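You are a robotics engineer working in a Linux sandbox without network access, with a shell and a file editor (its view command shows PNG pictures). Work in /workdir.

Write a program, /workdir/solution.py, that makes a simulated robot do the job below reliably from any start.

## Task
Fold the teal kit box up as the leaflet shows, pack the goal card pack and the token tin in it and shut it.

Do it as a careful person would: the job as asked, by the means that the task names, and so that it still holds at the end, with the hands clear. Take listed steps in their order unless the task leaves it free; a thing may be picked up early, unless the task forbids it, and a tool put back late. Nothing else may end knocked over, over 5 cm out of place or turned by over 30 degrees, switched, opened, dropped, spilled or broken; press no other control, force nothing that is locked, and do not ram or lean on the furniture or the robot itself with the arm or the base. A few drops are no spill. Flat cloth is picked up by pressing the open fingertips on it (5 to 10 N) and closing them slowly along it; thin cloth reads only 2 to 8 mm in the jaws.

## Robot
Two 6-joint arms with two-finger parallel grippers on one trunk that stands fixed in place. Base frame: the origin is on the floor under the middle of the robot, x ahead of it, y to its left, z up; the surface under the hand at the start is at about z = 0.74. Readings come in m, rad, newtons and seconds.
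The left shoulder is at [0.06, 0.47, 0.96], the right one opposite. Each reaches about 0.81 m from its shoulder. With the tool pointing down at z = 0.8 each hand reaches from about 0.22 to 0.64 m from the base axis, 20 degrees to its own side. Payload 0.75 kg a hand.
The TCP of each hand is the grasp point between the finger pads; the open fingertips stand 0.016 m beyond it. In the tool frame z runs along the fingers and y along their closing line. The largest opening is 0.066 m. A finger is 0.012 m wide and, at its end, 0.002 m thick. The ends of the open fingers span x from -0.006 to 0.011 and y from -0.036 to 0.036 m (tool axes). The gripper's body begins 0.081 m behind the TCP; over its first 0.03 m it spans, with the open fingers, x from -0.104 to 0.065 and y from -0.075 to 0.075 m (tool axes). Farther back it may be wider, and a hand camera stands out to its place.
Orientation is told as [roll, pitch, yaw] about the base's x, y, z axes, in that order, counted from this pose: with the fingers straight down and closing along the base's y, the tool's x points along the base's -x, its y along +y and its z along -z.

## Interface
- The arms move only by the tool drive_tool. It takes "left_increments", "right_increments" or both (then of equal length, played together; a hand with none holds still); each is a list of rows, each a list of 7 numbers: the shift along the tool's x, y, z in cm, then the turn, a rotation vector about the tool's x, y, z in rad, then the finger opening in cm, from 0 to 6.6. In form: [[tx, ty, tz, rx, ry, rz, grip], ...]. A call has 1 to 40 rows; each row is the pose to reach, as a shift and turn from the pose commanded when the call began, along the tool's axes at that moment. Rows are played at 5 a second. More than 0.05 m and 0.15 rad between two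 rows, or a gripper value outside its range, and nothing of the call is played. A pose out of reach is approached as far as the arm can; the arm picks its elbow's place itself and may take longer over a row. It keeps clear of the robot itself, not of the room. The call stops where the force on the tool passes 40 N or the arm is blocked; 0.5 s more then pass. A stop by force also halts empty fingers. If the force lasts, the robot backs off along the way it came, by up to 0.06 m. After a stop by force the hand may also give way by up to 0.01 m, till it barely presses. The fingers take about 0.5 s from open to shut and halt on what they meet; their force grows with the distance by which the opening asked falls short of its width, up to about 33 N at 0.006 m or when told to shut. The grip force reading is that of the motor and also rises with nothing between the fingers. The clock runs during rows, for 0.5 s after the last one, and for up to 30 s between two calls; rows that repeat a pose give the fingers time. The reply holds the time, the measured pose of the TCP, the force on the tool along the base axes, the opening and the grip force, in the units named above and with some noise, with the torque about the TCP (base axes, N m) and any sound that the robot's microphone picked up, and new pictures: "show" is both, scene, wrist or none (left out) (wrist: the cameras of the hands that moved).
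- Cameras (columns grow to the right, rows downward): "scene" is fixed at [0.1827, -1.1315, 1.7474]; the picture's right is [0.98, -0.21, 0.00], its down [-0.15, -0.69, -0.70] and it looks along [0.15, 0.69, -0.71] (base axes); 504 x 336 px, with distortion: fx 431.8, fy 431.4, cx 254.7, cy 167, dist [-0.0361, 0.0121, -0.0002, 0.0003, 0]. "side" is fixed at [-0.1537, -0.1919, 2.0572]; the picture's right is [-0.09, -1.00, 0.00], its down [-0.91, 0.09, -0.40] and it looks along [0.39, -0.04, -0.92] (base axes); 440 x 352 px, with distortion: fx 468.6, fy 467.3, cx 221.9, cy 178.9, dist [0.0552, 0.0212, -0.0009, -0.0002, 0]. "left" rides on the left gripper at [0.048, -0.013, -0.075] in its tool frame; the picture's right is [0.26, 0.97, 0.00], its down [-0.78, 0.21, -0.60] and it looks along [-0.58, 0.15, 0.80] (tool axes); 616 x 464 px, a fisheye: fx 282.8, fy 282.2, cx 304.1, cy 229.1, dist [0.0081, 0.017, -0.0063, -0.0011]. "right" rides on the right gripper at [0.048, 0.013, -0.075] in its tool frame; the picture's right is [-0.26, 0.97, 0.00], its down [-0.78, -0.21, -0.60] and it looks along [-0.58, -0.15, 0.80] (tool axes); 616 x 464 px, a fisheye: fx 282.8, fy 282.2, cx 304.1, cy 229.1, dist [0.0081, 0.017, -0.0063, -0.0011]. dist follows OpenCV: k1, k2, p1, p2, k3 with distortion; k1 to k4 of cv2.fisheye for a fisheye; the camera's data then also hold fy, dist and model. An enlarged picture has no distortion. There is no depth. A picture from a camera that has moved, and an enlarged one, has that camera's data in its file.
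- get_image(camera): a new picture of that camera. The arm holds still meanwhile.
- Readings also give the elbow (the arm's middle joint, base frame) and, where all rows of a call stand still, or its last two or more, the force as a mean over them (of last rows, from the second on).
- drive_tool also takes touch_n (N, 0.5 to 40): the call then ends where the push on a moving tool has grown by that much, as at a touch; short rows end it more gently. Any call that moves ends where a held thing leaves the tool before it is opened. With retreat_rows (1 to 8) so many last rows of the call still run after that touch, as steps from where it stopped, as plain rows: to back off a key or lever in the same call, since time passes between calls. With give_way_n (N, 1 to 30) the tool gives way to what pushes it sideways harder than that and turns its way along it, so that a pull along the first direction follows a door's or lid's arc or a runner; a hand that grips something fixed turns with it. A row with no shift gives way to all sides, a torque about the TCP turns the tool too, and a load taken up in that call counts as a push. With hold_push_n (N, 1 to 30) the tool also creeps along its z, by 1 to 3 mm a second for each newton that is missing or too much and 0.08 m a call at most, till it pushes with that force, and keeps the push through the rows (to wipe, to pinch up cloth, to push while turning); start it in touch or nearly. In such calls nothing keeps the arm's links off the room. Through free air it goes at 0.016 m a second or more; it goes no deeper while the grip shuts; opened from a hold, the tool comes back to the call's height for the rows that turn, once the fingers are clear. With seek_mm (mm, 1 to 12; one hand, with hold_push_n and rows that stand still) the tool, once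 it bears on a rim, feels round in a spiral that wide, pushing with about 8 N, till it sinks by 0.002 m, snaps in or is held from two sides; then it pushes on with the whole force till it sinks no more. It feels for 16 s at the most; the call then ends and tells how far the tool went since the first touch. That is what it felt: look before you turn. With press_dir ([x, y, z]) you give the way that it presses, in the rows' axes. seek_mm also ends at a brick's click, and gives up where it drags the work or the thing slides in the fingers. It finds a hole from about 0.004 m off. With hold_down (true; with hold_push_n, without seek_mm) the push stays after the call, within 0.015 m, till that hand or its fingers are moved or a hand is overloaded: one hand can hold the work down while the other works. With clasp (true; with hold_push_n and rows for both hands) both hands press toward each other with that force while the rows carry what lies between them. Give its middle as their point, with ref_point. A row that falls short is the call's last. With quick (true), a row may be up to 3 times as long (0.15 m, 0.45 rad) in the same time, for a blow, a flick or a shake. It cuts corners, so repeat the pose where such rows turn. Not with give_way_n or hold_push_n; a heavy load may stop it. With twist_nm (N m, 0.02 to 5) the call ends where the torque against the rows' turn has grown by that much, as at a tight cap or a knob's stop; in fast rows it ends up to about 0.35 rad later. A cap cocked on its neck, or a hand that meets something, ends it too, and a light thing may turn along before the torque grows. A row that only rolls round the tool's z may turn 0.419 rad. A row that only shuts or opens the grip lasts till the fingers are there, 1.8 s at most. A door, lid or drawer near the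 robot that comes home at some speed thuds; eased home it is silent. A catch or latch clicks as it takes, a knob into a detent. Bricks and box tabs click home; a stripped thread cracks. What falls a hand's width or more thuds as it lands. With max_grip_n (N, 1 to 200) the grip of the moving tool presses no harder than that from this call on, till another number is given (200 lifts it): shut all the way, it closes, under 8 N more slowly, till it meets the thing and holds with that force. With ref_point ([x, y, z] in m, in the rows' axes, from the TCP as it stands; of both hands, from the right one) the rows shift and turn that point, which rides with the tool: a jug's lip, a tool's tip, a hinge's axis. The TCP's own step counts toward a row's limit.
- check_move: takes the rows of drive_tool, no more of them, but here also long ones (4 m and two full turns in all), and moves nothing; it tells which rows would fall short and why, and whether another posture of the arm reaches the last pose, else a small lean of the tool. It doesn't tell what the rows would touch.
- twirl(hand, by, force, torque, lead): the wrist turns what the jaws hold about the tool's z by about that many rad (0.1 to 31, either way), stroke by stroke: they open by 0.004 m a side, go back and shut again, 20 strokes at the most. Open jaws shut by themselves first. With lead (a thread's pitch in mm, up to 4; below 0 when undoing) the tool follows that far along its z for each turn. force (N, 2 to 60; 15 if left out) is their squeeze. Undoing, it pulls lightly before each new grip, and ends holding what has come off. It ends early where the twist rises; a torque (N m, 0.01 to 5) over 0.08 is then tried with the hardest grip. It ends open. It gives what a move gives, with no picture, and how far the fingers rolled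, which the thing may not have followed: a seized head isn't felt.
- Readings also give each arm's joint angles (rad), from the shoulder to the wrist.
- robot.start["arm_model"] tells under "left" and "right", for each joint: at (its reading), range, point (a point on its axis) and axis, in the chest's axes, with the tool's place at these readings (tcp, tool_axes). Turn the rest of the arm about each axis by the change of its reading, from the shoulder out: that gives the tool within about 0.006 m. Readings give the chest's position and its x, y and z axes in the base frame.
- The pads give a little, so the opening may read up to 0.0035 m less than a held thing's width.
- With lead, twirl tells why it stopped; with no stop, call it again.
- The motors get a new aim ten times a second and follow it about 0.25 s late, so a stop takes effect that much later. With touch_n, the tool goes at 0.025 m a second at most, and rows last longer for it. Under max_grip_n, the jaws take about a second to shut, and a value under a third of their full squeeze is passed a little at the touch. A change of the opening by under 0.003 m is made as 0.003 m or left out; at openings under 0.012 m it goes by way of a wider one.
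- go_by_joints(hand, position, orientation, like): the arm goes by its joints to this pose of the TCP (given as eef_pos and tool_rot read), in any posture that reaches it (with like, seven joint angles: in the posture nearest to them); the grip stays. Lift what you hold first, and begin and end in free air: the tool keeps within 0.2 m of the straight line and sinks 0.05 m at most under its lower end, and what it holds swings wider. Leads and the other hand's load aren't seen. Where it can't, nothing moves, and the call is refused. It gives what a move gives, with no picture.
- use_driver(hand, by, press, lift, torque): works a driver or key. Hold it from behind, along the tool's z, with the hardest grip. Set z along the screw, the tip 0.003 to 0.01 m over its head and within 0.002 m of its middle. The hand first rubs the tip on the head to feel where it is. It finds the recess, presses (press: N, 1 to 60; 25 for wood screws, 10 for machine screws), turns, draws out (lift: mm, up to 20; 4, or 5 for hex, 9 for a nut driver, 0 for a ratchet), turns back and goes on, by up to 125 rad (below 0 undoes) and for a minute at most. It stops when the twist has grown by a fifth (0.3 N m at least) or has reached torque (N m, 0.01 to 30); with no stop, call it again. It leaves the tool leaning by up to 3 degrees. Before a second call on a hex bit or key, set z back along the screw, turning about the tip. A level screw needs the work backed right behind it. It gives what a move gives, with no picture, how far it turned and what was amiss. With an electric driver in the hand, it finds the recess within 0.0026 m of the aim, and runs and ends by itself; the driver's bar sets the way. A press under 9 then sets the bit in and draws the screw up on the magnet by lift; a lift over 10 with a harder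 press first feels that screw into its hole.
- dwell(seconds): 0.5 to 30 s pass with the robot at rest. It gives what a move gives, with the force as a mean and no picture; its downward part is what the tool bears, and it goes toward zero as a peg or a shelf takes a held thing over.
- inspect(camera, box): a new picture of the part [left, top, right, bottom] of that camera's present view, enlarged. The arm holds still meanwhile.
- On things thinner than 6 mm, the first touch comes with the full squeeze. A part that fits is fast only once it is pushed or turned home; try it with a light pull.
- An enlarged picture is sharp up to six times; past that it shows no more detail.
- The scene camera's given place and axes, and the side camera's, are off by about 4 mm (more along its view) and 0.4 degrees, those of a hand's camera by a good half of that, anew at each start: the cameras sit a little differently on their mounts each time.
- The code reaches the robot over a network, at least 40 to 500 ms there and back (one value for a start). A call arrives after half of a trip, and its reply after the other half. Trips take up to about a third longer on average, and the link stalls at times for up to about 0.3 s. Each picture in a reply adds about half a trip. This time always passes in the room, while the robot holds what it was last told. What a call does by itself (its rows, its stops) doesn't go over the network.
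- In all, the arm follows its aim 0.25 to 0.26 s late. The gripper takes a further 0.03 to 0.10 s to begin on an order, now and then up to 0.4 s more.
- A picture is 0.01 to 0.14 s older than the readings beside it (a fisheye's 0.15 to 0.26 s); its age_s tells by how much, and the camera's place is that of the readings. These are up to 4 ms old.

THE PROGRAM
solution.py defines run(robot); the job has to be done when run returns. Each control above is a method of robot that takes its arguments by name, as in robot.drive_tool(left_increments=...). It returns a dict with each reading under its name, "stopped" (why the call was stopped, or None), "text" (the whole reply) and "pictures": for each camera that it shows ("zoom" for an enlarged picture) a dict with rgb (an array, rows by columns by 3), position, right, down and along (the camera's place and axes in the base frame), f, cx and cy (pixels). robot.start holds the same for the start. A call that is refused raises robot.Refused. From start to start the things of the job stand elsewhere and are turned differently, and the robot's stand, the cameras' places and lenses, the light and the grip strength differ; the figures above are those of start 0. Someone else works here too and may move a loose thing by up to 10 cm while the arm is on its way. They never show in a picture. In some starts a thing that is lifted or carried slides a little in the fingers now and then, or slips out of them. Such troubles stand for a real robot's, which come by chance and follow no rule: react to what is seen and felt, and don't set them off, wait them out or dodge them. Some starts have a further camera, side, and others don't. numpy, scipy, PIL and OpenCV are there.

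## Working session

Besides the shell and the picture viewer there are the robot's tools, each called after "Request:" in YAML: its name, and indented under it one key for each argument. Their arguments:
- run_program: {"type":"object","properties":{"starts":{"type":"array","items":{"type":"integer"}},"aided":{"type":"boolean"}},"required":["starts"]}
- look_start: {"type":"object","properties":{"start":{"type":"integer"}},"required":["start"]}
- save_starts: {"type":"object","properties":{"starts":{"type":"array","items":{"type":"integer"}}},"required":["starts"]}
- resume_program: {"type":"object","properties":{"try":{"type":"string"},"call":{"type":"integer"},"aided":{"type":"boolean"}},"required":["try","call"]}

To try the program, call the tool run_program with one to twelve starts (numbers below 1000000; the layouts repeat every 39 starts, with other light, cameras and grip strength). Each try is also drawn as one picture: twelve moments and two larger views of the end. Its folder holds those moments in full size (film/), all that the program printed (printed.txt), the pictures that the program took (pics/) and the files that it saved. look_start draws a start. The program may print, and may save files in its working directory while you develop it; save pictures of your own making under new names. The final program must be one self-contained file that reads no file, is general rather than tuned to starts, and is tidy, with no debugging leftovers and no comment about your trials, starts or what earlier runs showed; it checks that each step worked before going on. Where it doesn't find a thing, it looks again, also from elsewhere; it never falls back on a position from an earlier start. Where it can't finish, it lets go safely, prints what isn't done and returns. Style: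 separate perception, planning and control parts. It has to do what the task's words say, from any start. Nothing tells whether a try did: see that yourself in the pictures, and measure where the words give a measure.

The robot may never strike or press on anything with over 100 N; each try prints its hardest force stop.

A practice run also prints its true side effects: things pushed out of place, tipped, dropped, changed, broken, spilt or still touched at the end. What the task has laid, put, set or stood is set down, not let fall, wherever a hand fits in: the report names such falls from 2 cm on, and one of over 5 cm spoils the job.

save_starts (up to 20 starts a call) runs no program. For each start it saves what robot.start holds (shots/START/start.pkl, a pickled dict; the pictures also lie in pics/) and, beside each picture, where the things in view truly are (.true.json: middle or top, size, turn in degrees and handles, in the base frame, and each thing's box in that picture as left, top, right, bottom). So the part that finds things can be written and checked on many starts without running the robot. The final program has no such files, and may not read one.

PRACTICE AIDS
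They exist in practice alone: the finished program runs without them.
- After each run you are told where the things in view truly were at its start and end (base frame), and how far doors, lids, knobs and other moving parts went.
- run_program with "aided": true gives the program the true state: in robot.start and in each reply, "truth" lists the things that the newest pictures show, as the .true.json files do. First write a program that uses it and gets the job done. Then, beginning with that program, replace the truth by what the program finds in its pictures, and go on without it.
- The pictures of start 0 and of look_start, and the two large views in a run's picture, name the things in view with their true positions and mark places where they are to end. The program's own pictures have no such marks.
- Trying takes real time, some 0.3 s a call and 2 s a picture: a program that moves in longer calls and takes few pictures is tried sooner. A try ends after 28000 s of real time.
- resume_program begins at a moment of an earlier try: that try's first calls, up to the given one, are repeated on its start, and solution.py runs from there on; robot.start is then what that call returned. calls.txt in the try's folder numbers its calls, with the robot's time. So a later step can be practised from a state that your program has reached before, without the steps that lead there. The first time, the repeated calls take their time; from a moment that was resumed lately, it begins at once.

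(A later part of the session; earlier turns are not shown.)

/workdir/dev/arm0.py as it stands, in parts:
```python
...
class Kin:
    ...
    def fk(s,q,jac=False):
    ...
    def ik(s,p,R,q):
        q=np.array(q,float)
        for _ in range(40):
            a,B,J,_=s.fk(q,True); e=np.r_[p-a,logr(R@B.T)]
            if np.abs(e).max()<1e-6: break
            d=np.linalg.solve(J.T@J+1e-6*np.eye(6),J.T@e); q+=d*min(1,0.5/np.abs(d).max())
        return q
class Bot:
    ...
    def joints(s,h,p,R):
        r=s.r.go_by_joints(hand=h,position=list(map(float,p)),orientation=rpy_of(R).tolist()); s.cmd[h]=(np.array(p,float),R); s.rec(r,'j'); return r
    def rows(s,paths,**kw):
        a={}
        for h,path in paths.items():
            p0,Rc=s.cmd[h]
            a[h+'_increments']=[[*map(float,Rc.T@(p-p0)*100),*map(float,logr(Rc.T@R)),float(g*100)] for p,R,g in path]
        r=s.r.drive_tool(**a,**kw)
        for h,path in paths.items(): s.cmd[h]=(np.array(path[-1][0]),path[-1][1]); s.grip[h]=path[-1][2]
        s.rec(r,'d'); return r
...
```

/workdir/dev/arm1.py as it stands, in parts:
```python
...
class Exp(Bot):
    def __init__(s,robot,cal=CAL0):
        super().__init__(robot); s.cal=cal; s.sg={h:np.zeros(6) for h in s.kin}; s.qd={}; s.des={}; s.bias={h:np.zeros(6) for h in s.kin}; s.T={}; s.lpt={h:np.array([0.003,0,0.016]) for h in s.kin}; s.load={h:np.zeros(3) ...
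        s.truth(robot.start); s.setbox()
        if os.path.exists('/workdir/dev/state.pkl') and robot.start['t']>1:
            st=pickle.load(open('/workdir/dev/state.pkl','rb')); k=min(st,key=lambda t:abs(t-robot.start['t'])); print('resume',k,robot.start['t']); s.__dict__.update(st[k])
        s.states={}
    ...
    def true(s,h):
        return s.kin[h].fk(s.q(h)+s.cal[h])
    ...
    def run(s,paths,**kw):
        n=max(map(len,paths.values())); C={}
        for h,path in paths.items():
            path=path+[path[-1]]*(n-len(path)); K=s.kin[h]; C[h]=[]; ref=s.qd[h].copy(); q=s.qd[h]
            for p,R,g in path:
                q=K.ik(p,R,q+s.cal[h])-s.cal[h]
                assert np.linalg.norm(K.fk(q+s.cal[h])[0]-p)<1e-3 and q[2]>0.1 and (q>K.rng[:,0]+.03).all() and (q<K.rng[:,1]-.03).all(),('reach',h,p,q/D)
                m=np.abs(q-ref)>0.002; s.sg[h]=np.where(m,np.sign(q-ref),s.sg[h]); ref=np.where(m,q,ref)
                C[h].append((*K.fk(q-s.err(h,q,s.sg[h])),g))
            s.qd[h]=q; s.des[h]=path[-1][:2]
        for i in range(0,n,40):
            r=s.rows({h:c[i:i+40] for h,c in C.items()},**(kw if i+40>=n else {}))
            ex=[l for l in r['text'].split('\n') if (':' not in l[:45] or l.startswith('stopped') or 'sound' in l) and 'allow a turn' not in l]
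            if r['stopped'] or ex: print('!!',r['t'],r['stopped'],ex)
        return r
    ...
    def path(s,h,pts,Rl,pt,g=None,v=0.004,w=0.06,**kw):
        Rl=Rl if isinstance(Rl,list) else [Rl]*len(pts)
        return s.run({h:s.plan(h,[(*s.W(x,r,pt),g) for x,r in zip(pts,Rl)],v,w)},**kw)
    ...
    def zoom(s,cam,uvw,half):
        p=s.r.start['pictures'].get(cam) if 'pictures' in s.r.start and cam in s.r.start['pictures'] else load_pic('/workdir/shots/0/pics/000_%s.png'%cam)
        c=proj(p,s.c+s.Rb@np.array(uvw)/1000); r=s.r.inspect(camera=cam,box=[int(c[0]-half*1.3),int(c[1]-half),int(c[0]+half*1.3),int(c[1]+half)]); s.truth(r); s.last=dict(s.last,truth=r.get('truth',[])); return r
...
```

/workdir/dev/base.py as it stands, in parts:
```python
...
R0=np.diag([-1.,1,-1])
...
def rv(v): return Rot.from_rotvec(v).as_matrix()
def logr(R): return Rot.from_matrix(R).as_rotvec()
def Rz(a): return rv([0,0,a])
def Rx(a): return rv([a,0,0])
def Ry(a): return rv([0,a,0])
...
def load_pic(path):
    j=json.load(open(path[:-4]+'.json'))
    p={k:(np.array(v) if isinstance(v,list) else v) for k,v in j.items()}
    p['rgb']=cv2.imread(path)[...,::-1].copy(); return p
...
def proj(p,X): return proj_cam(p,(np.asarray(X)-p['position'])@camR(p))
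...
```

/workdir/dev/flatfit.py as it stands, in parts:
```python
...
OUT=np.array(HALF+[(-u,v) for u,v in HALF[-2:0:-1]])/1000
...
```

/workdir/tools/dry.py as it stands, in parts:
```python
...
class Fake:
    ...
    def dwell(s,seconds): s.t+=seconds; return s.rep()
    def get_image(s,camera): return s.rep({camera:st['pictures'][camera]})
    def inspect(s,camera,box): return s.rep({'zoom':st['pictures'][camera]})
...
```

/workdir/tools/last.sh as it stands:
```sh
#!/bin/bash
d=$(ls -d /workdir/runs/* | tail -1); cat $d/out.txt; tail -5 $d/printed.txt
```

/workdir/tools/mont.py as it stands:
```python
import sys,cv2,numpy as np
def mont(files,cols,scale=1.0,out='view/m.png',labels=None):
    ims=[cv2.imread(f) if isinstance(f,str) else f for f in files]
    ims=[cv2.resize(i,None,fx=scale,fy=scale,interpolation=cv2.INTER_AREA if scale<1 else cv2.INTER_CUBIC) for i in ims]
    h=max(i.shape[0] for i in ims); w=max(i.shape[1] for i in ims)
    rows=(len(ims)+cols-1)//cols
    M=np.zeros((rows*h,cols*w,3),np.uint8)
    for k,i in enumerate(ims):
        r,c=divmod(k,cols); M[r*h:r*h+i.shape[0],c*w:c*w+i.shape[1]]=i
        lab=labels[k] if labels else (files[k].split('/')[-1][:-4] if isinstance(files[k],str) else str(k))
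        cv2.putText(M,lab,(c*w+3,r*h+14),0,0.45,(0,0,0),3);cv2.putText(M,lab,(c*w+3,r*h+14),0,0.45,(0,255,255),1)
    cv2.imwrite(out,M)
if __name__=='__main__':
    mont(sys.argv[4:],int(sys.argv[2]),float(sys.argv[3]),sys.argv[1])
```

```bash
cd /workdir; python3 tools/dry.py 0 2>&1 | grep -A1 solution.py | head; cat /tmp/dry/out.txt
```

```text
    runpy.run_path('/workdir/solution.py')['run'](f); print('dry ok',f.n,'calls',round(f.t),'s',file=out)
    ~~~~~~~~~~~~~~~~~~~~~~~~~~~~~~~~~~~~~~~~~~~~~^^^
  File "/workdir/solution.py", line 23, in run
    b.load[h]*=0; p,R=b.des[h]; b.run({h:b.plan(h,[(p+[0,0.02,0.05],R,None)])});  st('free'); b.pic('scene'); st('free')
--- 20 5
!! 8.5 None ['']
!! 9.6 None ['']
!! 10.7 None ['']
!! 11.799999999999999 None ['']
!! 12.899999999999999 None ['']
press in [ 90.6  53.3 -18.6] out [ 91.1 119.2 -22.4] w 0.066 0 F [0, 0, 0] rbe=0.0 rs=None? box [0.326, -0.105, 0.741] -3.0 0
!! 13.599999999999998 None ['']
!! 14.299999999999997 None ['']
grip in [97.3 58.8  2. ] out [ 97.7 118.8   0.3] w 0.06 0 F [0, 0, 0] rbe=0.0 rs=None? box [0.326, -0.105, 0.741] -3.0 0
!! 15.199999999999998 None ['']
roll 0 in [97.1 57.9  2.1] out [ 97.7 117.8   3.3] w 0.06 0 F [0, 0, 0] rbe=0.0 rs=None? box [0.326, -0.105, 0.741] -3.0 0
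!! 16.099999999999998 None ['']
roll 3 in [98.1 55.8  2.1] out [ 98.6 115.6   5.9] w 0.06 0 F [0, 0, 0] rbe=0.0 rs=None? box [0.326, -0.105, 0.741] -3.0 0
!! 16.999999999999996 None ['']
roll 6 in [99.1 53.7  1.9] out [ 99.4 113.3   8.4] w 0.06 0 F [0, 0, 0] rbe=0.0 rs=None? box [0.326, -0.105, 0.741] -3.0 0
!! 18.099999999999998 None ['']
roll 10 in [100.1  51.1   1.4] out [100.2 110.2  11.4] w 0.06 0 F [0, 0, 0] rbe=0.0 rs=None? box [0.326, -0.105, 0.741] -3.0 0
!! 19.2 None ['']
roll 15 in [101.   48.1   0.5] out [100.5 106.3  14.9] w 0.06 0 F [0, 0, 0] rbe=0.0 rs=None? box [0.326, -0.105, 0.741] -3.0 0
!! 20.3 None ['']
roll 20 in [101.3  45.6  -0.7] out [100.1 102.6  18.1] w 0.06 0 F [0, 0, 0] rbe=0.0 rs=None? box [0.326, -0.105, 0.741] -3.0 0
!! 21.400000000000002 None ['']
roll 25 in [101.2  43.8  -2.1] out [99.3 99.1 21.1] w 0.06 0 F [0, 0, 0] rbe=0.0 rs=None? box [0.326, -0.105, 0.741] -3.0 0
!! 22.500000000000004 None ['']
roll 30 in [100.8  42.7  -3.4] out [98.2 95.9 24.2] w 0.06 0 F [0, 0, 0] rbe=0.0 rs=None? box [0.326, -0.105, 0.741] -3.0 0
!! 23.600000000000005 None ['']
roll 35 in [100.5  42.1  -4.8] out [97.2 92.8 27.2] w 0.06 0 F [0, 0, 0] rbe=0.0 rs=None? box [0.326, -0.105, 0.741] -3.0 0
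!! 24.700000000000006 None ['']
roll 40 in [100.4  41.5  -6.2] out [96.6 89.4 29.7] w 0.06 0 F [0, 0, 0] rbe=0.0 rs=None? box [0.326, -0.105, 0.741] -3.0 0
!! 25.800000000000008 None ['']
open in [100.6  39.1  -8. ] out [96.4 91.8 31.5] w 0.066 0 F [0, 0, 0] rbe=0.0 rs=None? box [0.326, -0.105, 0.741] -3.0 0
```

```bash
cd /workdir; sed -i "s/and 'allow a turn' not in l\]/and 'allow a turn' not in l and l]/" dev/arm1.py; sed -i "s/b.load\[h\]\*=0; p,R=b.des\[h\];/b.press(h,[0,0,0],n=1); p,R=b.des[h];/" solution.py; python3 tools/dry.py 0 2>&1 | tail -1
```

```text
dry ok 28 calls 28 s
```

Request:
run_program:
  starts: [0]
  aided: true

```text
start 0: the program ran to its end; ended at 37 s after 28 calls; force stops 0; side effects: none; picture: runs/014_start0/film.png
truly, at the start (base frame, m): teal kit box middle [0.326, -0.105, 0.741], turned -3.0 degrees; goal card pack middle [0.554, -0.119, 0.749], turned -78.0 degrees; teal kit box inside top [0.326, -0.103, 0.743], turned -3.0 degrees; token tin middle [0.527, 0.025, 0.749], turned -111.0 degrees; teal kit box inner wall middle [0.319, -0.247, 0.741], turned to 0.0 degrees (shut 90.0, open 0.0); teal kit box wall top middle [0.32, -0.223, 0.741], turned to -0.0 degrees (shut 90.0, open 0.0); teal kit box front wall middle [0.321, -0.198, 0.741], turned to -0.0 degrees (shut 90.0, open 0.0); teal kit box right front ear middle [0.426, -0.206, 0.741], turned to -0.0 degrees (shut 90.0, open 0.0); teal kit box lid middle [0.336, 0.076, 0.741], turned to 0.0 degrees (shut 90.0, open 0.0); teal kit box back wall middle [0.331, -0.012, 0.741], turned to -0.0 degrees (shut 90.0, open 0.0); teal kit box left front ear middle [0.216, -0.194, 0.741], turned to -0.0 degrees (shut 90.0, open 0.0); teal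 kit box right lid wing middle [0.432, 0.074, 0.741], turned to 0.0 degrees (shut 90.0, open 0.0); box leaflet middle [0.529, -0.475, 0.873], turned -90.0 degrees; teal kit box right back ear middle [0.436, -0.018, 0.741], turned to 0.0 degrees (shut 90.0, open 0.0); teal kit box lid flap middle [0.34, 0.159, 0.741], turned to 0.0 degrees (shut 90.0, open 0.0); teal kit box left lid wing middle [0.241, 0.084, 0.741], turned to 0.0 degrees (shut 90.0, open 0.0)
truly, at the end (base frame, m): teal kit box middle [0.322, -0.125, 0.742], turned -2.0 degrees; goal card pack middle [0.554, -0.119, 0.749], turned -78.0 degrees; teal kit box inside top [0.322, -0.123, 0.743], turned -2.0 degrees; token tin middle [0.527, 0.025, 0.749], turned -111.0 degrees; teal kit box right back ear middle [0.43, -0.037, 0.746], turned to 11.2 degrees (shut 90.0, open 0.0); teal kit box right lid wing middle [0.424, 0.055, 0.742], turned to 0.0 degrees (shut 90.0, open 0.0); teal kit box right side middle [0.427, -0.129, 0.742], turned to -0.0 degrees (shut 90.0, open 0.0); teal kit box back wall middle [0.325, -0.032, 0.742], turned to 0.0 degrees (shut 90.0, open 0.0); teal kit box lid middle [0.328, 0.056, 0.742], turned to -0.0 degrees (shut 90.0, open 0.0); teal kit box lid flap middle [0.331, 0.14, 0.741], turned to 0.0 degrees (shut 90.0, open 0.0); teal kit box right front ear middle [0.424, -0.224, 0.742], turned to 0.1 degrees (shut 90.0, open 0.0); teal kit box left back ear middle [0.22, -0.029, 0.742], turned to 0.0 degrees (shut 90.0, open 0.0); teal kit box left lid wing middle [0.233, 0.062, 0.742], turned to -0.0 degrees (shut 90.0, open 0.0); teal kit box front wall middle [0.319, -0.218, 0.742], turned to -0.0 degrees (shut 90.0, open 0.0); teal kit box left side middle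 [0.216, -0.121, 0.742], turned to 0.0 degrees (shut 90.0, open 0.0); teal kit box wall top middle [0.318, -0.243, 0.742], turned to -0.0 degrees (shut 90.0, open 0.0)
truly, parts that move: teal kit box inner wall turns from 90 (shut) to 0 (open) degrees: 0 at the start, 0 to 0 on the way, 0 at the end; teal kit box wall top turns from 90 (shut) to 0 (open) degrees: -0 at the start, -0 to -0 on the way, -0 at the end; teal kit box front wall turns from 90 (shut) to 0 (open) degrees: -0 at the start, -0 to -0 on the way, -0 at the end; teal kit box right front ear turns from 90 (shut) to 0 (open) degrees: -0 at the start, -0 to 0.1 on the way, 0.1 at the end; teal kit box lid turns from 90 (shut) to 0 (open) degrees: 0 at the start, 0 to 0 on the way, -0 at the end; teal kit box back wall turns from 90 (shut) to 0 (open) degrees: -0 at the start, -0 to -0 on the way, 0 at the end; teal kit box left front ear turns from 90 (shut) to 0 (open) degrees: -0 at the start, -0 to -0 on the way, -0 at the end; teal kit box right lid wing turns from 90 (shut) to 0 (open) degrees: 0 at the start, 0 to 0 on the way, 0 at the end
```

```bash
cd /workdir; tools/last.sh; d=$(ls -d runs/* | tail -1); python3 tools/mont.py view/m.png 2 0.9 $d/pics/*zoom.png
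```

```text
--- 20 5
press in [100.7  55.6   0.9] out [100.8 121.5  -1.7] w 0.066 0.2 F [4.7, 2.8, 26.1] rbe=0.1 rs=-0.0 box [0.326, -0.105, 0.742] -3.0 0
grip in [99.8 57.4  1.1] out [100.3 117.   -0.6] w 0.0596 7.2 F [6.3, 6.2, 9.1] rbe=0.9 rs=-0.0 box [0.326, -0.105, 0.742] -3.0 0
roll 0 in [100.7  57.5   1.5] out [101.2 116.9   2.5] w 0.0594 6.5 F [8.8, 9.9, 9.0] rbe=4.0 rs=-0.0 box [0.326, -0.105, 0.742] -3.0 0
roll 3 in [100.1  57.    1.4] out [100.5 116.3   5.4] w 0.0594 5.8 F [9.1, 11.1, 8.1] rbe=7.7 rs=-0.0 box [0.326, -0.105, 0.742] -3.0 0
roll 6 in [99.5 56.2  1.2] out [ 99.7 115.1   7.9] w 0.0592 5.7 F [8.4, 10.1, 8.1] rbe=10.8 rs=-0.0 box [0.325, -0.106, 0.742] -3.0 0
roll 10 in [99.2 55.2  1.3] out [ 99.2 113.4  11.4] w 0.059 5.3 F [6.4, 9.9, 7.5] rbe=14.8 rs=-0.0 box [0.325, -0.108, 0.742] -3.0 0
roll 15 in [98.6 55.2  1. ] out [ 98.3 111.9  15.2] w 0.0585 3.6 F [7.6, 8.9, 8.8] rbe=19.9 rs=-0.0 box [0.325, -0.108, 0.742] -2.0 0
roll 20 in [98.2 55.2  1.4] out [ 97.  107.9  19.6] w 0.0557 4.6 F [5.8, 8.1, 8.4] rbe=24.4 rs=-0.0 box [0.324, -0.112, 0.742] -2.0 0
roll 25 in [98.2 54.2  2. ] out [ 96.6 104.8  23.9] w 0.0552 3.1 F [5.9, 8.4, 10.6] rbe=29.3 rs=-0.0 box [0.324, -0.114, 0.742] -2.0 0
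roll 30 in [97.4 55.1  2. ] out [ 95.2 101.5  26.7] w 0.0526 4.9 F [4.3, 7.8, 9.5] rbe=32.4 rs=-0.0 box [0.324, -0.116, 0.742] -1.0 0
roll 35 in [96.9 54.9  1.7] out [94.4 98.5 30.1] w 0.0521 3.1 F [5.2, 8.0, 10.8] rbe=37.9 rs=-0.0 box [0.324, -0.118, 0.742] -1.0 0
roll 40 in [95.6 59.   2.9] out [94.7 69.5 10.8] w 0.0132 0.1 F [0.1, 0.6, 3.1] rbe=14.4 rs=0.0 box [0.323, -0.121, 0.741] -1.0 0
open in [95.9 52.1  2.7] out [ 91.1 102.1  42.3] w 0.064 0.0 F [-1.0, 3.5, 14.3] rbe=11.0 rs=-0.0 box [0.321, -0.125, 0.742] -2.0 0
free in [100.2  71.6  46.7] out [100.5 122.2  89.1] w 0.066 0.0 F [1.2, 0.8, -4.3] rbe=11.2 rs=-0.0 box [0.322, -0.125, 0.742] -2.0 0
free in [100.2  71.6  46.7] out [100.5 122.2  89.1] w 0.066 0.0 F [1.2, 0.8, -4.3] rbe=11.2 rs=-0.0 box [0.322, -0.125, 0.742] -2.0 0
```

View /workdir/view/m.png

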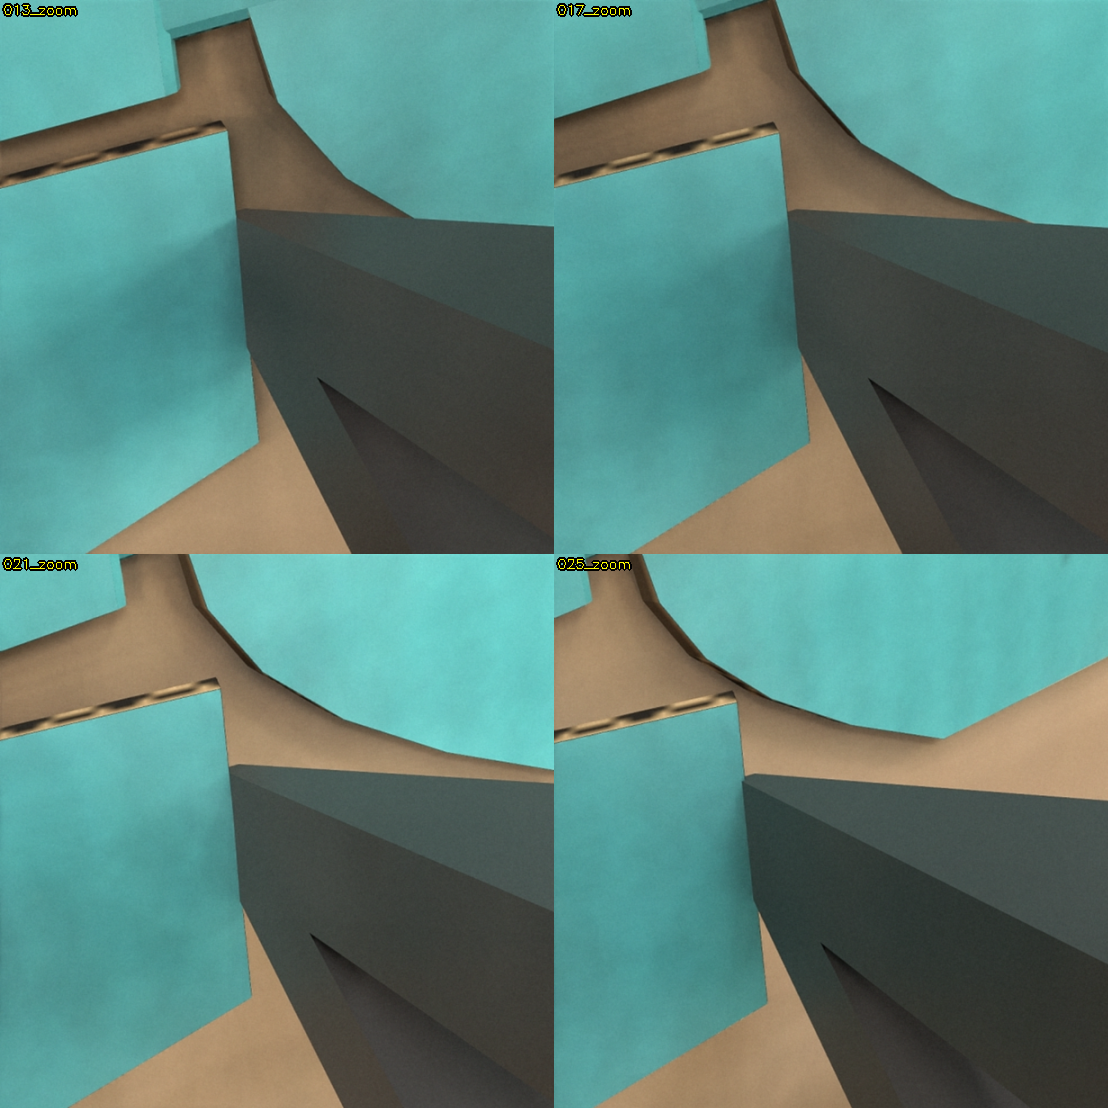

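```bash
cd /workdir; cat > tools/top.py <<'EOF'
import sys; sys.path.insert(0,'/workdir/dev'); sys.path.insert(0,'/workdir/tools')
from flatfit import *
from mont import mont
S=0.004
def truth(n):
    tr={}
    for c in('scene','side','left','right'):
        try:
            for t in json.load(open('/workdir/shots/%d/pics/000_%s.true.json'%(n,c)))['things']: tr[t['name']]=t
        except FileNotFoundError: pass
    return tr
def top(n):
    xs=np.arange(0.85,0.0,-S); ys=np.arange(0.65,-0.65,-S); X,Y=np.meshgrid(xs,ys,indexing='ij'); P=np.stack([X,Y,np.full_like(X,.74)],-1)
    p=load_pic('/workdir/shots/%d/pics/000_side.png'%n); uv=proj(p,P).astype(np.float32)
    im=cv2.remap(p['rgb'][...,::-1].copy(),uv[...,0],uv[...,1],cv2.INTER_LINEAR)
    px=lambda Q: np.round(np.c_[(0.65-Q[:,1])/S,(0.85-Q[:,0])/S]).astype(np.int32)
    for k,t in truth(n).items():
        if k=='teal kit box': Q=OUT@Rz(t['yaw']*D)[:2,:2].T+t['centre'][:2]; col=(255,255,0)
        elif k.startswith('teal') or 'size' not in t or 'centre' not in t: continue
        else: Q=(np.array([[1,1],[1,-1],[-1,-1],[-1,1]])*np.array(t['size'][:2])/2)@Rz(t['yaw']*D)[:2,:2].T+t['centre'][:2]; col=(0,0,255)
        cv2.polylines(im,[px(Q)],True,col,1)
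    for q in((0.17,0),(0.36,0),(0.36,.3),(.36,-.3),(.6,0)): cv2.drawMarker(im,tuple(map(int,px(np.array([q]))[0])),(0,255,0),0,5)
    return im
if __name__=='__main__':
    ns=list(map(int,sys.argv[1:])); mont([top(n) for n in ns],4,1.0,'view/m.png',[str(n) for n in ns])
EOF
python3 tools/top.py $(seq 0 19)
```

```text
(no output)
```

View /workdir/view/m.png

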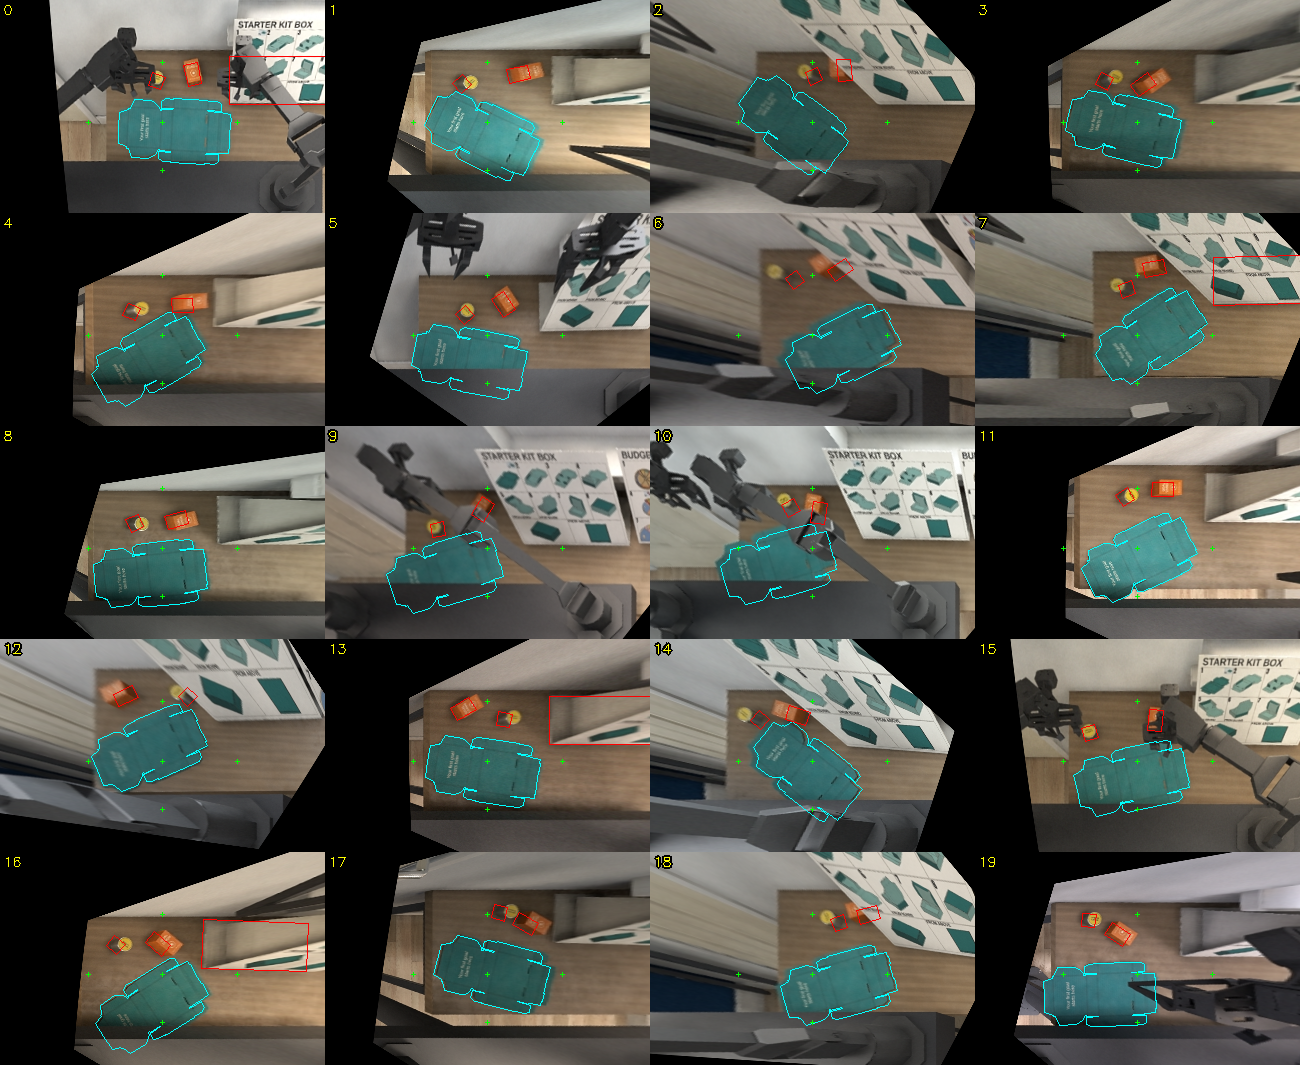

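```bash
cd /workdir; cat > dev/arm2.py <<'EOF'
from arm0 import *
import os,copy,time,sys
np.set_printoptions(precision=1,suppress=True,linewidth=170)
CAL0={'left':np.array([0.35,0.07,-0.07,-0.97,0.07,-0.41])*D,'right':np.array([-0.99,0.82,-1.04,1.05,2.01,0.67])*D}
KP=np.array([43,265,227,10.4,37,10.4])*1.3
L,Rt='left','right'
def att(head,lean=0,side=0):
    return Rz(head*D)@Rx(side*D)@Ry(-lean*D)@R0
class W:
    """waypoint: tool point pt (mm, tool) at place (mm, box), attitude R (box), grip mm, force F (N, box), v mm/row, w rad/row"""
    def __init__(s,at=None,R=None,pt=None,g=None,F=None,v=20,w=0.08,n=1): s.at,s.R,s.pt,s.g,s.F,s.v,s.w,s.n=at,R,pt,g,F,v,w,n
class Exp(Bot):
    def __init__(s,robot,cal=CAL0):
        super().__init__(robot); s.cal=cal; s.sg={h:np.zeros(6) for h in s.kin}; s.qd={}; s.des={}; s.T={}; s.ref={}
        s.lpt={h:np.array([3.,0,16]) for h in s.kin}; s.load={h:np.zeros(3) for h in s.kin}; s.states={}; s.t0=time.time()
        s.truth(robot.start); s.resumed=None
        if os.path.exists('/workdir/dev/state.pkl') and robot.start['t']>1:
            st=pickle.load(open('/workdir/dev/state.pkl','rb')); k=min(st,key=lambda t:abs(t-robot.start['t'])); print('resume',k,robot.start['t']); s.__dict__.update(copy.deepcopy(st[k])); s.states={t:v for t,v in st.items() if t<=k}
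        else: s.setbox()
    def rec(s,r,tag): super().rec(r,tag); s.truth(r)
    def mark(s,name=''):
        s.resumed=name
        s.states[s.last['t']]=copy.deepcopy({k:getattr(s,k) for k in('cmd','grip','sg','qd','des','ref','T','c','Rb','load','lpt','resumed')}); pickle.dump(s.states,open('state.pkl','wb')); print('mark',name,s.last['t'],'wall %.0f'%(time.time()-s.t0))
    def truth(s,r):
        for t in r.get('truth',[]): s.T[t['name'].replace('teal kit box ','')]=t
    def setbox(s):
        b=s.T['teal kit box']; s.c=np.array([*b['centre'][:2],0.74]); yaw=b['yaw']*D
        s.Rb=Rz(yaw)
    def ang(s,*names):
        b=s.T['teal kit box']; now={t['name'].replace('teal kit box ','') for t in s.last.get('truth',[])}
        d=s.Rb.T@(np.array(b['centre'])-s.c)*1000
        return ' '.join('%s=%s%s'%(''.join(w[0] for w in n.split()),s.T.get(n,{}).get('now'),'' if n in now else '?') for n in names)+' box %d %d %d y%d t%d'%(*d.round(),b['yaw'],b['tilt'])
    def err(s,h,q,F,pt):
        p,R,J,P=s.kin[h].fk(q,True); hand=p-R[:,2]*0.12
        M=np.array([np.cross(hand-P[j],[0,0,-1])@J[3:,j] for j in range(6)])
        sag=np.array([0,0.04,0.032,0.12,0.15,0])*M
        fr=np.array([0.0017,0.002+0.028*abs(M[1]),0.0075,0.003,0.003,0.003])
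        return sag-fr*s.sg[h]-J.T@np.r_[F,np.cross(R@pt/1000,F)]/KP
    def true(s,h): return s.kin[h].fk(s.q(h)+s.cal[h])
    def tip(s,h,pt=None):
        p,R=s.true(h); return s.Rb.T@(p+R@np.array(s.lpt[h] if pt is None else pt)/1000-s.c)*1000
    def aim(s,h,pt=None):
        p,R=s.des[h]; return s.Rb.T@(p+R@np.array(s.lpt[h] if pt is None else pt)/1000-s.c)*1000
    def init(s,h,p,R,like=None):
        s.joints(h,p,R); s.qd[h]=s.kin[h].ik(p,R,s.q(h)); s.des[h]=s.kin[h].fk(s.qd[h]+s.cal[h]); s.ref[h]=s.qd[h].copy(); s.load[h]=np.zeros(3)
    def plan(s,h,ways):
        out=[]; p0,Rc=s.des[h]; g=s.grip[h]; F0=s.load[h]; pt=s.lpt[h]
        for k in ways:
            pt=pt if k.pt is None else np.array(k.pt,float); a=p0+Rc@pt/1000
            R=Rc if k.R is None else s.Rb@k.R; b=a if k.at is None else s.c+s.Rb@np.array(k.at,float)/1000
            F=F0 if k.F is None else s.Rb@np.array(k.F,float); g=g if k.g is None else k.g/1000; d=logr(Rc.T@R)
            n=int(max(k.n,np.ceil(max(np.linalg.norm(b-a)*1000/k.v,np.linalg.norm(d)/k.w,np.linalg.norm((F-F0)*[1,1,.5])/3.5)-1e-6)))
            for i in range(1,n+1):
                t=i/n; Ri=Rc@rv(d*t); out.append((a+(b-a)*t-Ri@pt/1000,Ri,g,F0+(F-F0)*t,pt))
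            p0,Rc,F0=out[-1][0],R,F
        return out
    def move(s,**kw):
        paths={h:s.plan(h,kw.pop(h)) for h in list(kw) if h in s.kin}
        n=max(map(len,paths.values())); C={}
        for h,path in paths.items():
            path=path+[path[-1]]*(n-len(path)); K=s.kin[h]; C[h]=[]; q=s.qd[h]
            for p,R,g,F,pt in path:
                q=K.ik(p,R,q+s.cal[h])-s.cal[h]
                assert np.linalg.norm(K.fk(q+s.cal[h])[0]-p)<1e-3 and q[2]>0.1 and (q>K.rng[:,0]+.03).all() and (q<K.rng[:,1]-.03).all(),('reach',h,p*1000,q/D)
                m=np.abs(q-s.ref[h])>0.002; s.sg[h]=np.where(m,np.sign(q-s.ref[h]),s.sg[h]); s.ref[h]=np.where(m,q,s.ref[h])
                C[h].append((*K.fk(q-s.err(h,q,F,pt)),g))
            s.qd[h]=q; s.des[h]=path[-1][:2]; s.load[h]=F; s.lpt[h]=pt
        for i in range(0,n,40):
            r=s.rows({h:c[i:i+40] for h,c in C.items()},**(kw if i+40>=n else {}))
            ex=[l for l in r['text'].split('\n') if (':' not in l[:45] or l.startswith('stopped') or 'sound' in l) and 'allow a turn' not in l and l]
            if r['stopped'] or ex: print('!!',r['t'],r['stopped'],ex)
        return r
    def go(s,h,*ways,**kw): return s.move(**{h:list(ways)},**kw)
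    def look(s,r): s.truth(r); s.last=dict(s.last,truth=r.get('truth',[])); return r
    def zoom(s,cam,uvw,half):
        p=load_pic('/workdir/shots/0/pics/000_%s.png'%cam)
        c=proj(p,s.c+s.Rb@np.array(uvw)/1000); return s.look(s.r.inspect(camera=cam,box=[int(c[0]-half*1.3),int(c[1]-half),int(c[0]+half*1.3),int(c[1]+half)]))
    def pic(s,cam): return s.look(s.r.get_image(camera=cam))
    def st(s,tag,hs,*names):
        print(tag,*['%s %s e%s F%s'%(h[0],s.tip(h),s.tip(h)-s.aim(h),np.round(-s.Rb.T@s.last[h+'_force']).astype(int)) for h in hs],s.ang(*names))
EOF
cat > solution.py <<'EOF'
import sys; sys.path.insert(0,'/workdir/dev')
from arm2 import *
def run(robot):
    sys.stdout=open('out.txt','w',buffering=1); b=Exp(robot)
    b.init(L,np.array([0.35,0.12,1.0]),R0); b.init(Rt,np.array([0.33,-0.28,1.0]),R0)
    H=(9,0,16); O=(9,-33,16); V=-30
    b.go(L,W((40,45,60),att(-90,40),H,0),W((40,45,8),v=10),W((40,45,2),v=3),W(F=(0,0,-25)))
    b.pic('scene')
    for N in(15,):
        b.go(Rt,W((134,V,50),att(90,25,4),O,66),W((134,V,6),v=10),W((134,V,0),v=3),W(F=(0,0,-6)),W((127,V,0),v=2)); b.st('touch',(L,Rt),'right side')
        b.move(left=[W(F=(N*.5,0,-25),n=5)],right=[W(F=(-N,0,-8),n=5)]); b.st('push',(L,Rt),'right side')
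        for th,f in ((3,1),(8,1),(15,1),(25,.9),(35,.8),(50,.6),(65,.5)):
            a=th*D; b.move(left=[W(F=(N*.5*f,0,-25))],right=[W((84+43*np.cos(a)+1.35*np.sin(a),V,43*np.sin(a)),F=(-N*f,0,0 if th<5 else 2),v=2)]); b.st('th %d'%th,(L,Rt),'right side')
        b.mark('up')
        for u,z in((85,33),(75,32),(65,30),(58,25)):
            b.go(Rt,W((u,V,z),att(90,25,4),F=(-5,0,0),v=3)); b.st('over',(L,Rt),'right side')
        b.move(left=[W(F=(0,0,-25))],right=[W((90,V,45),F=(0,0,0),v=5),W((105,V,50),v=5)]); b.st('back',(L,Rt),'right side')
        b.go(Rt,W((105,V,90))); b.pic('scene'); b.st('free',(L,Rt),'right side')
        b.rec(robot.dwell(seconds=10),'w'); b.st('later',(L,Rt),'right side')
    b.mark('end')
EOF
python3 tools/dry.py 0 2>&1 | tail -1
```

```text
dry ok 21 calls 48 s
```

Request:
run_program:
  starts: [0]
  aided: true

```text
start 0: the program ran to its end; ended at 48 s after 21 calls; force stops 0; side effects: kit box is still touched; picture: runs/015_start0/film.png
truly, at the start (base frame, m): teal kit box middle [0.326, -0.105, 0.741], turned -3.0 degrees; goal card pack middle [0.554, -0.119, 0.749], turned -78.0 degrees; teal kit box inside top [0.326, -0.103, 0.743], turned -3.0 degrees; token tin middle [0.527, 0.025, 0.749], turned -111.0 degrees; teal kit box inner wall middle [0.319, -0.247, 0.741], turned to 0.0 degrees (shut 90.0, open 0.0); teal kit box wall top middle [0.32, -0.223, 0.741], turned to -0.0 degrees (shut 90.0, open 0.0); teal kit box front wall middle [0.321, -0.198, 0.741], turned to -0.0 degrees (shut 90.0, open 0.0); teal kit box right front ear middle [0.426, -0.206, 0.741], turned to -0.0 degrees (shut 90.0, open 0.0); teal kit box lid middle [0.336, 0.076, 0.741], turned to 0.0 degrees (shut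 90.0, open 0.0); teal kit box back wall middle [0.331, -0.012, 0.741], turned to -0.0 degrees (shut 90.0, open 0.0); teal kit box left front ear middle [0.216, -0.194, 0.741], turned to -0.0 degrees (shut 90.0, open 0.0); teal kit box right lid wing middle [0.432, 0.074, 0.741], turned to 0.0 degrees (shut 90.0, open 0.0); box leaflet middle [0.529, -0.475, 0.873], turned -90.0 degrees; teal kit box right back ear middle [0.436, -0.018, 0.741], turned to 0.0 degrees (shut 90.0, open 0.0); teal kit box lid flap middle [0.34, 0.159, 0.741], turned to 0.0 degrees (shut 90.0, open 0.0); teal kit box left lid wing middle [0.241, 0.084, 0.741], turned to 0.0 degrees (shut 90.0, open 0.0)
truly, at the end (base frame, m): teal kit box middle [0.325, -0.101, 0.741], turned -6.0 degrees; goal card pack middle [0.554, -0.119, 0.749], turned -78.0 degrees; teal kit box inside top [0.325, -0.099, 0.743], turned -6.0 degrees; token tin middle [0.527, 0.025, 0.749], turned -111.0 degrees; teal kit box back wall middle [0.335, -0.008, 0.742], turned to 0.2 degrees (shut 90.0, open 0.0); teal kit box right back ear middle [0.439, -0.02, 0.743], turned to 0.1 degrees (shut 90.0, open 0.0); teal kit box right side middle [0.43, -0.112, 0.743], turned to 4.1 degrees (shut 90.0, open 0.0); teal kit box right front ear middle [0.419, -0.207, 0.743], turned to 0.0 degrees (shut 90.0, open 0.0); teal kit box lid middle [0.344, 0.079, 0.742], turned to -0.2 degrees (shut 90.0, open 0.0); teal kit box front wall middle [0.315, -0.194, 0.742], turned to 0.1 degrees (shut 90.0, open 0.0); teal kit box right lid wing middle [0.439, 0.072, 0.742], turned to 0.0 degrees (shut 90.0, open 0.0); teal kit box left back ear middle [0.23, 0.002, 0.742], turned to 0.0 degrees (shut 90.0, open 0.0); teal kit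 box left side middle [0.22, -0.09, 0.742], turned to 0.0 degrees (shut 90.0, open 0.0); teal kit box wall top middle [0.312, -0.218, 0.742], turned to -0.0 degrees (shut 90.0, open 0.0); teal kit box inner wall middle [0.31, -0.243, 0.742], turned to -0.0 degrees (shut 90.0, open 0.0); teal kit box left lid wing middle [0.249, 0.092, 0.742], turned to -0.0 degrees (shut 90.0, open 0.0)
truly, parts that move: teal kit box inner wall turns from 90 (shut) to 0 (open) degrees: 0 at the start, 0 to 0 on the way, -0 at the end; teal kit box wall top turns from 90 (shut) to 0 (open) degrees: -0 at the start, -0 to -0 on the way, -0 at the end; teal kit box front wall turns from 90 (shut) to 0 (open) degrees: -0 at the start, -0 to 0.1 on the way, 0.1 at the end; teal kit box right front ear turns from 90 (shut) to 0 (open) degrees: -0 at the start, -0 to -0 on the way, 0 at the end; teal kit box lid turns from 90 (shut) to 0 (open) degrees: 0 at the start, -0.2 to 0 on the way, -0.2 at the end; teal kit box back wall turns from 90 (shut) to 0 (open) degrees: -0 at the start, -0 to 0.2 on the way, 0.2 at the end; teal kit box left front ear turns from 90 (shut) to 0 (open) degrees: -0 at the start, -0 to -0 on the way, 0 at the end; teal kit box right lid wing turns from 90 (shut) to 0 (open) degrees: 0 at the start, 0 to 0 on the way, 0 at the end
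```

```bash
cd /workdir; tools/last.sh
```

```text
touch l [41.2 46.7  0.7] e[ 1.2  1.7 -1.3] F[ -2   5 -24] r [129.  -34.3  -1.5] e[ 2.  -4.3 -1.5] F[-7 -4  2] rs=0.0 box 0 1 1 y-3 t0
push l [39.7 47.   1. ] e[-0.3  2.  -1. ] F[ 18  -8 -34] r [122.2 -35.8  -1.2] e[-4.8 -5.8 -1.2] F[-25   0   3] rs=0.3 box -3 4 1 y-6 t0
th 3 l [39.7 47.   1. ] e[-0.3  2.  -1. ] F[ 18  -9 -33] r [120.8 -36.5   0.9] e[-6.2 -6.5 -1.4] F[-22   2   5] rs=3.7 box -3 4 1 y-6 t0
th 8 l [39.3 47.1  1. ] e[-0.7  2.1 -1. ] F[ 17  -9 -33] r [120.8 -36.8   4.1] e[-6.  -6.8 -1.9] F[-20   5   5] rs=7.6 box -3 4 1 y-6 t0
th 15 l [39.3 47.2  0.9] e[-0.7  2.2 -1.1] F[ 17  -7 -31] r [120.1 -37.2   9.3] e[-5.8 -7.2 -1.9] F[-20   4   6] rs=15.1 box -3 4 1 y-6 t0
th 25 l [42.1 47.1  0.6] e[ 2.1  2.1 -1.4] F[ 12  -2 -29] r [80.5 -6.8 15.1] e[-43.   23.2  -3.1] F[-8 -5  5] rs=4.1 box -1 4 1 y-6 t0
th 35 l [41.8 47.1  0.5] e[ 1.8  2.1 -1.5] F[ 12  -3 -27] r [79.3 -9.7 18. ] e[-40.7  20.3  -6.7] F[-8 -5  7] rs=4.1 box -1 4 1 y-6 t0
th 50 l [42.5 47.6  0.6] e[ 2.5  2.6 -1.4] F[  9   0 -26] r [ 79.6 -12.3  29.7] e[-33.1  17.7  -3.3] F[-6 -6  4] rs=4.1 box -1 4 1 y-6 t0
th 65 l [42.5 47.1  1.2] e[ 2.5  2.1 -0.8] F[  9  -1 -25] r [ 77.3 -14.7  36.4] e[-26.1  15.3  -2.6] F[-7 -5  5] rs=4.1 box -1 4 1 y-6 t0
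mark up 27.7 wall 27
over l [42.3 46.9  1.5] e[ 2.3  1.9 -0.5] F[  9  -2 -25] r [ 69.5 -21.7  30.8] e[-15.5   8.3  -2.2] F[-7 -5  3] rs=4.1 box -1 4 1 y-6 t0
over l [41.8 47.5  0.1] e[ 1.8  2.5 -1.9] F[  9  -1 -27] r [ 62.5 -24.1  30.7] e[-12.5   5.9  -1.3] F[-7 -4  3] rs=4.1 box -1 4 1 y-6 t0
over l [41.8 47.5  0.1] e[ 1.8  2.5 -1.9] F[ 10  -3 -27] r [ 51.6 -25.8  27.3] e[-13.4   4.2  -2.7] F[-6 -4  4] rs=4.1 box -1 4 1 y-6 t0
over l [42.2 47.   0.8] e[ 2.2  2.  -1.2] F[  9  -2 -25] r [ 45.2 -25.7  24.1] e[-12.8   4.3  -0.9] F[-6 -3  3] rs=4.1 box -1 4 1 y-6 t0
back l [42.6 47.2  1.1] e[ 2.6  2.2 -0.9] F[  1   2 -23] r [106.4 -29.7  49.3] e[ 1.4  0.3 -0.7] F[ 6  4 -2] rs=4.1 box -1 4 1 y-6 t0
free l [42.2 47.3  1.1] e[ 2.2  2.3 -0.9] F[  1   0 -23] r [106.9 -30.1  90.7] e[ 1.9 -0.1  0.7] F[-1 -1  5] rs=4.1 box -1 4 1 y-6 t0
later l [41.9 47.3  0.4] e[ 1.9  2.3 -1.6] F[  0   2 -24] r [108.  -29.1  95.1] e[3.  0.9 5.1] F[-3 -2  4] rs=4.1 box -1 4 1 y-6 t0
mark end 48.2 wall 49
```

```bash
cd /workdir; cp runs/015_start0/state.pkl dev/; tail -2 runs/015_start0/calls.txt | cut -c1-150; cat > solution.py <<'EOF'
import sys; sys.path.insert(0,'/workdir/dev')
from arm2 import *
def run(robot):
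    sys.stdout=open('out.txt','w',buffering=1); b=Exp(robot); b.setbox()
    H=(9,0,16); O=(9,-33,16); V=-20
    b.pic('scene'); S=lambda t: b.st(t,(L,Rt),'right side')
    for N in(9,):
        A=att(90,25,15)
        b.go(Rt,W((136,V,50),A,O,66),W((136,V,6),v=10),W((136,V,0),v=3),W(F=(0,0,-3)),W((127,V,0),v=2)); S('touch')
        b.move(left=[W(F=(N*.5,0,-25),n=5)],right=[W(F=(-N,0,-3),n=5)]); S('push')
        for th,f in ((5,1),(10,1),(15,1),(20,1),(25,1),(30,1),(40,.8),(50,.7),(65,.6)):
            a=th*D; b.move(left=[W(F=(N*.5*f,0,-25))],right=[W((84+43*np.cos(a),V,43*np.sin(a)),F=(-N*f,0,2),v=2)]); S('th %d'%th)
        b.mark('up')
        for u,z in((85,33),(75,32),(65,30),(58,25)):
            b.go(Rt,W((u,V,z),F=(-5,0,0),v=3)); S('over')
        b.move(left=[W(F=(0,0,-25))],right=[W((90,V,40),F=(0,0,0),v=5),W((105,V,45),v=5)]); S('back')
        b.go(Rt,W((105,V,90))); b.pic('scene'); S('free')
        b.rec(robot.dwell(seconds=10),'w'); S('later')
    b.mark('end')
EOF
```

```text
20 37.6 s get_image
21 48.2 s dwell
```

Request:
resume_program:
  try: "015_start0"
  call: 21
  aided: true

```text
start 0: the program ran to its end; ended at 85 s after 20 calls; force stops 0; side effects: kit box is still touched; picture: runs/016_start0/film.png
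truly, at the start (base frame, m): teal kit box middle [0.326, -0.105, 0.741], turned -3.0 degrees; goal card pack middle [0.554, -0.119, 0.749], turned -78.0 degrees; teal kit box inside top [0.326, -0.103, 0.743], turned -3.0 degrees; token tin middle [0.527, 0.025, 0.749], turned -111.0 degrees; teal kit box inner wall middle [0.319, -0.247, 0.741], turned to 0.0 degrees (shut 90.0, open 0.0); teal kit box wall top middle [0.32, -0.223, 0.741], turned to -0.0 degrees (shut 90.0, open 0.0); teal kit box front wall middle [0.321, -0.198, 0.741], turned to -0.0 degrees (shut 90.0, open 0.0); teal kit box right front ear middle [0.426, -0.206, 0.741], turned to -0.0 degrees (shut 90.0, open 0.0); teal kit box lid middle [0.336, 0.076, 0.741], turned to 0.0 degrees (shut 90.0, open 0.0); teal kit box back wall middle [0.331, -0.012, 0.741], turned to -0.0 degrees (shut 90.0, open 0.0); teal kit box left front ear middle [0.216, -0.194, 0.741], turned to -0.0 degrees (shut 90.0, open 0.0); teal kit box right lid wing middle [0.432, 0.074, 0.741], turned to 0.0 degrees (shut 90.0, open 0.0); box leaflet middle [0.529, -0.475, 0.873], turned -90.0 degrees; teal kit box right back ear middle [0.436, -0.018, 0.741], turned to 0.0 degrees (shut 90.0, open 0.0); teal kit box lid flap middle [0.34, 0.159, 0.741], turned to 0.0 degrees (shut 90.0, open 0.0); teal kit box left lid wing middle [0.241, 0.084, 0.741], turned to 0.0 degrees (shut 90.0, open 0.0)
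truly, at the end (base frame, m): teal kit box middle [0.325, -0.101, 0.741], turned -6.0 degrees; goal card pack middle [0.554, -0.119, 0.749], turned -78.0 degrees; teal kit box inside top [0.325, -0.099, 0.743], turned -6.0 degrees; token tin middle [0.527, 0.025, 0.749], turned -111.0 degrees; teal kit box back wall middle [0.335, -0.008, 0.742], turned to 0.2 degrees (shut 90.0, open 0.0); teal kit box right back ear middle [0.426, -0.019, 0.761], turned to -1.3 degrees (shut 90.0, open 0.0); teal kit box right side middle [0.415, -0.111, 0.762], turned to 70.4 degrees (shut 90.0, open 0.0); teal kit box right front ear middle [0.405, -0.206, 0.762], turned to 0.0 degrees (shut 90.0, open 0.0); teal kit box lid middle [0.344, 0.079, 0.742], turned to -0.2 degrees (shut 90.0, open 0.0); teal kit box front wall middle [0.314, -0.194, 0.742], turned to 0.1 degrees (shut 90.0, open 0.0); teal kit box right lid wing middle [0.44, 0.072, 0.742], turned to 0.0 degrees (shut 90.0, open 0.0); teal kit box left back ear middle [0.23, 0.003, 0.742], turned to 0.0 degrees (shut 90.0, open 0.0); teal kit box left side middle [0.22, -0.089, 0.742], turned to 0.0 degrees (shut 90.0, open 0.0); teal kit box wall top middle [0.312, -0.218, 0.742], turned to -0.0 degrees (shut 90.0, open 0.0); teal kit box inner wall middle [0.309, -0.243, 0.742], turned to -0.0 degrees (shut 90.0, open 0.0); teal kit box left lid wing middle [0.25, 0.092, 0.742], turned to -0.0 degrees (shut 90.0, open 0.0)
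truly, parts that move: teal kit box inner wall turns from 90 (shut) to 0 (open) degrees: 0 at the start, 0 to 0 on the way, -0 at the end; teal kit box wall top turns from 90 (shut) to 0 (open) degrees: -0 at the start, -0 to -0 on the way, -0 at the end; teal kit box front wall turns from 90 (shut) to 0 (open) degrees: -0 at the start, -0 to 0.1 on the way, 0.1 at the end; teal kit box right front ear turns from 90 (shut) to 0 (open) degrees: -0 at the start, -0 to -0 on the way, 0 at the end; teal kit box lid turns from 90 (shut) to 0 (open) degrees: 0 at the start, -0.2 to 0 on the way, -0.2 at the end; teal kit box back wall turns from 90 (shut) to 0 (open) degrees: -0 at the start, -0 to 0.2 on the way, 0.2 at the end; teal kit box left front ear turns from 90 (shut) to 0 (open) degrees: -0 at the start, -0 to -0 on the way, 0 at the end; teal kit box right lid wing turns from 90 (shut) to 0 (open) degrees: 0 at the start, 0 to 0 on the way, 0 at the end
```

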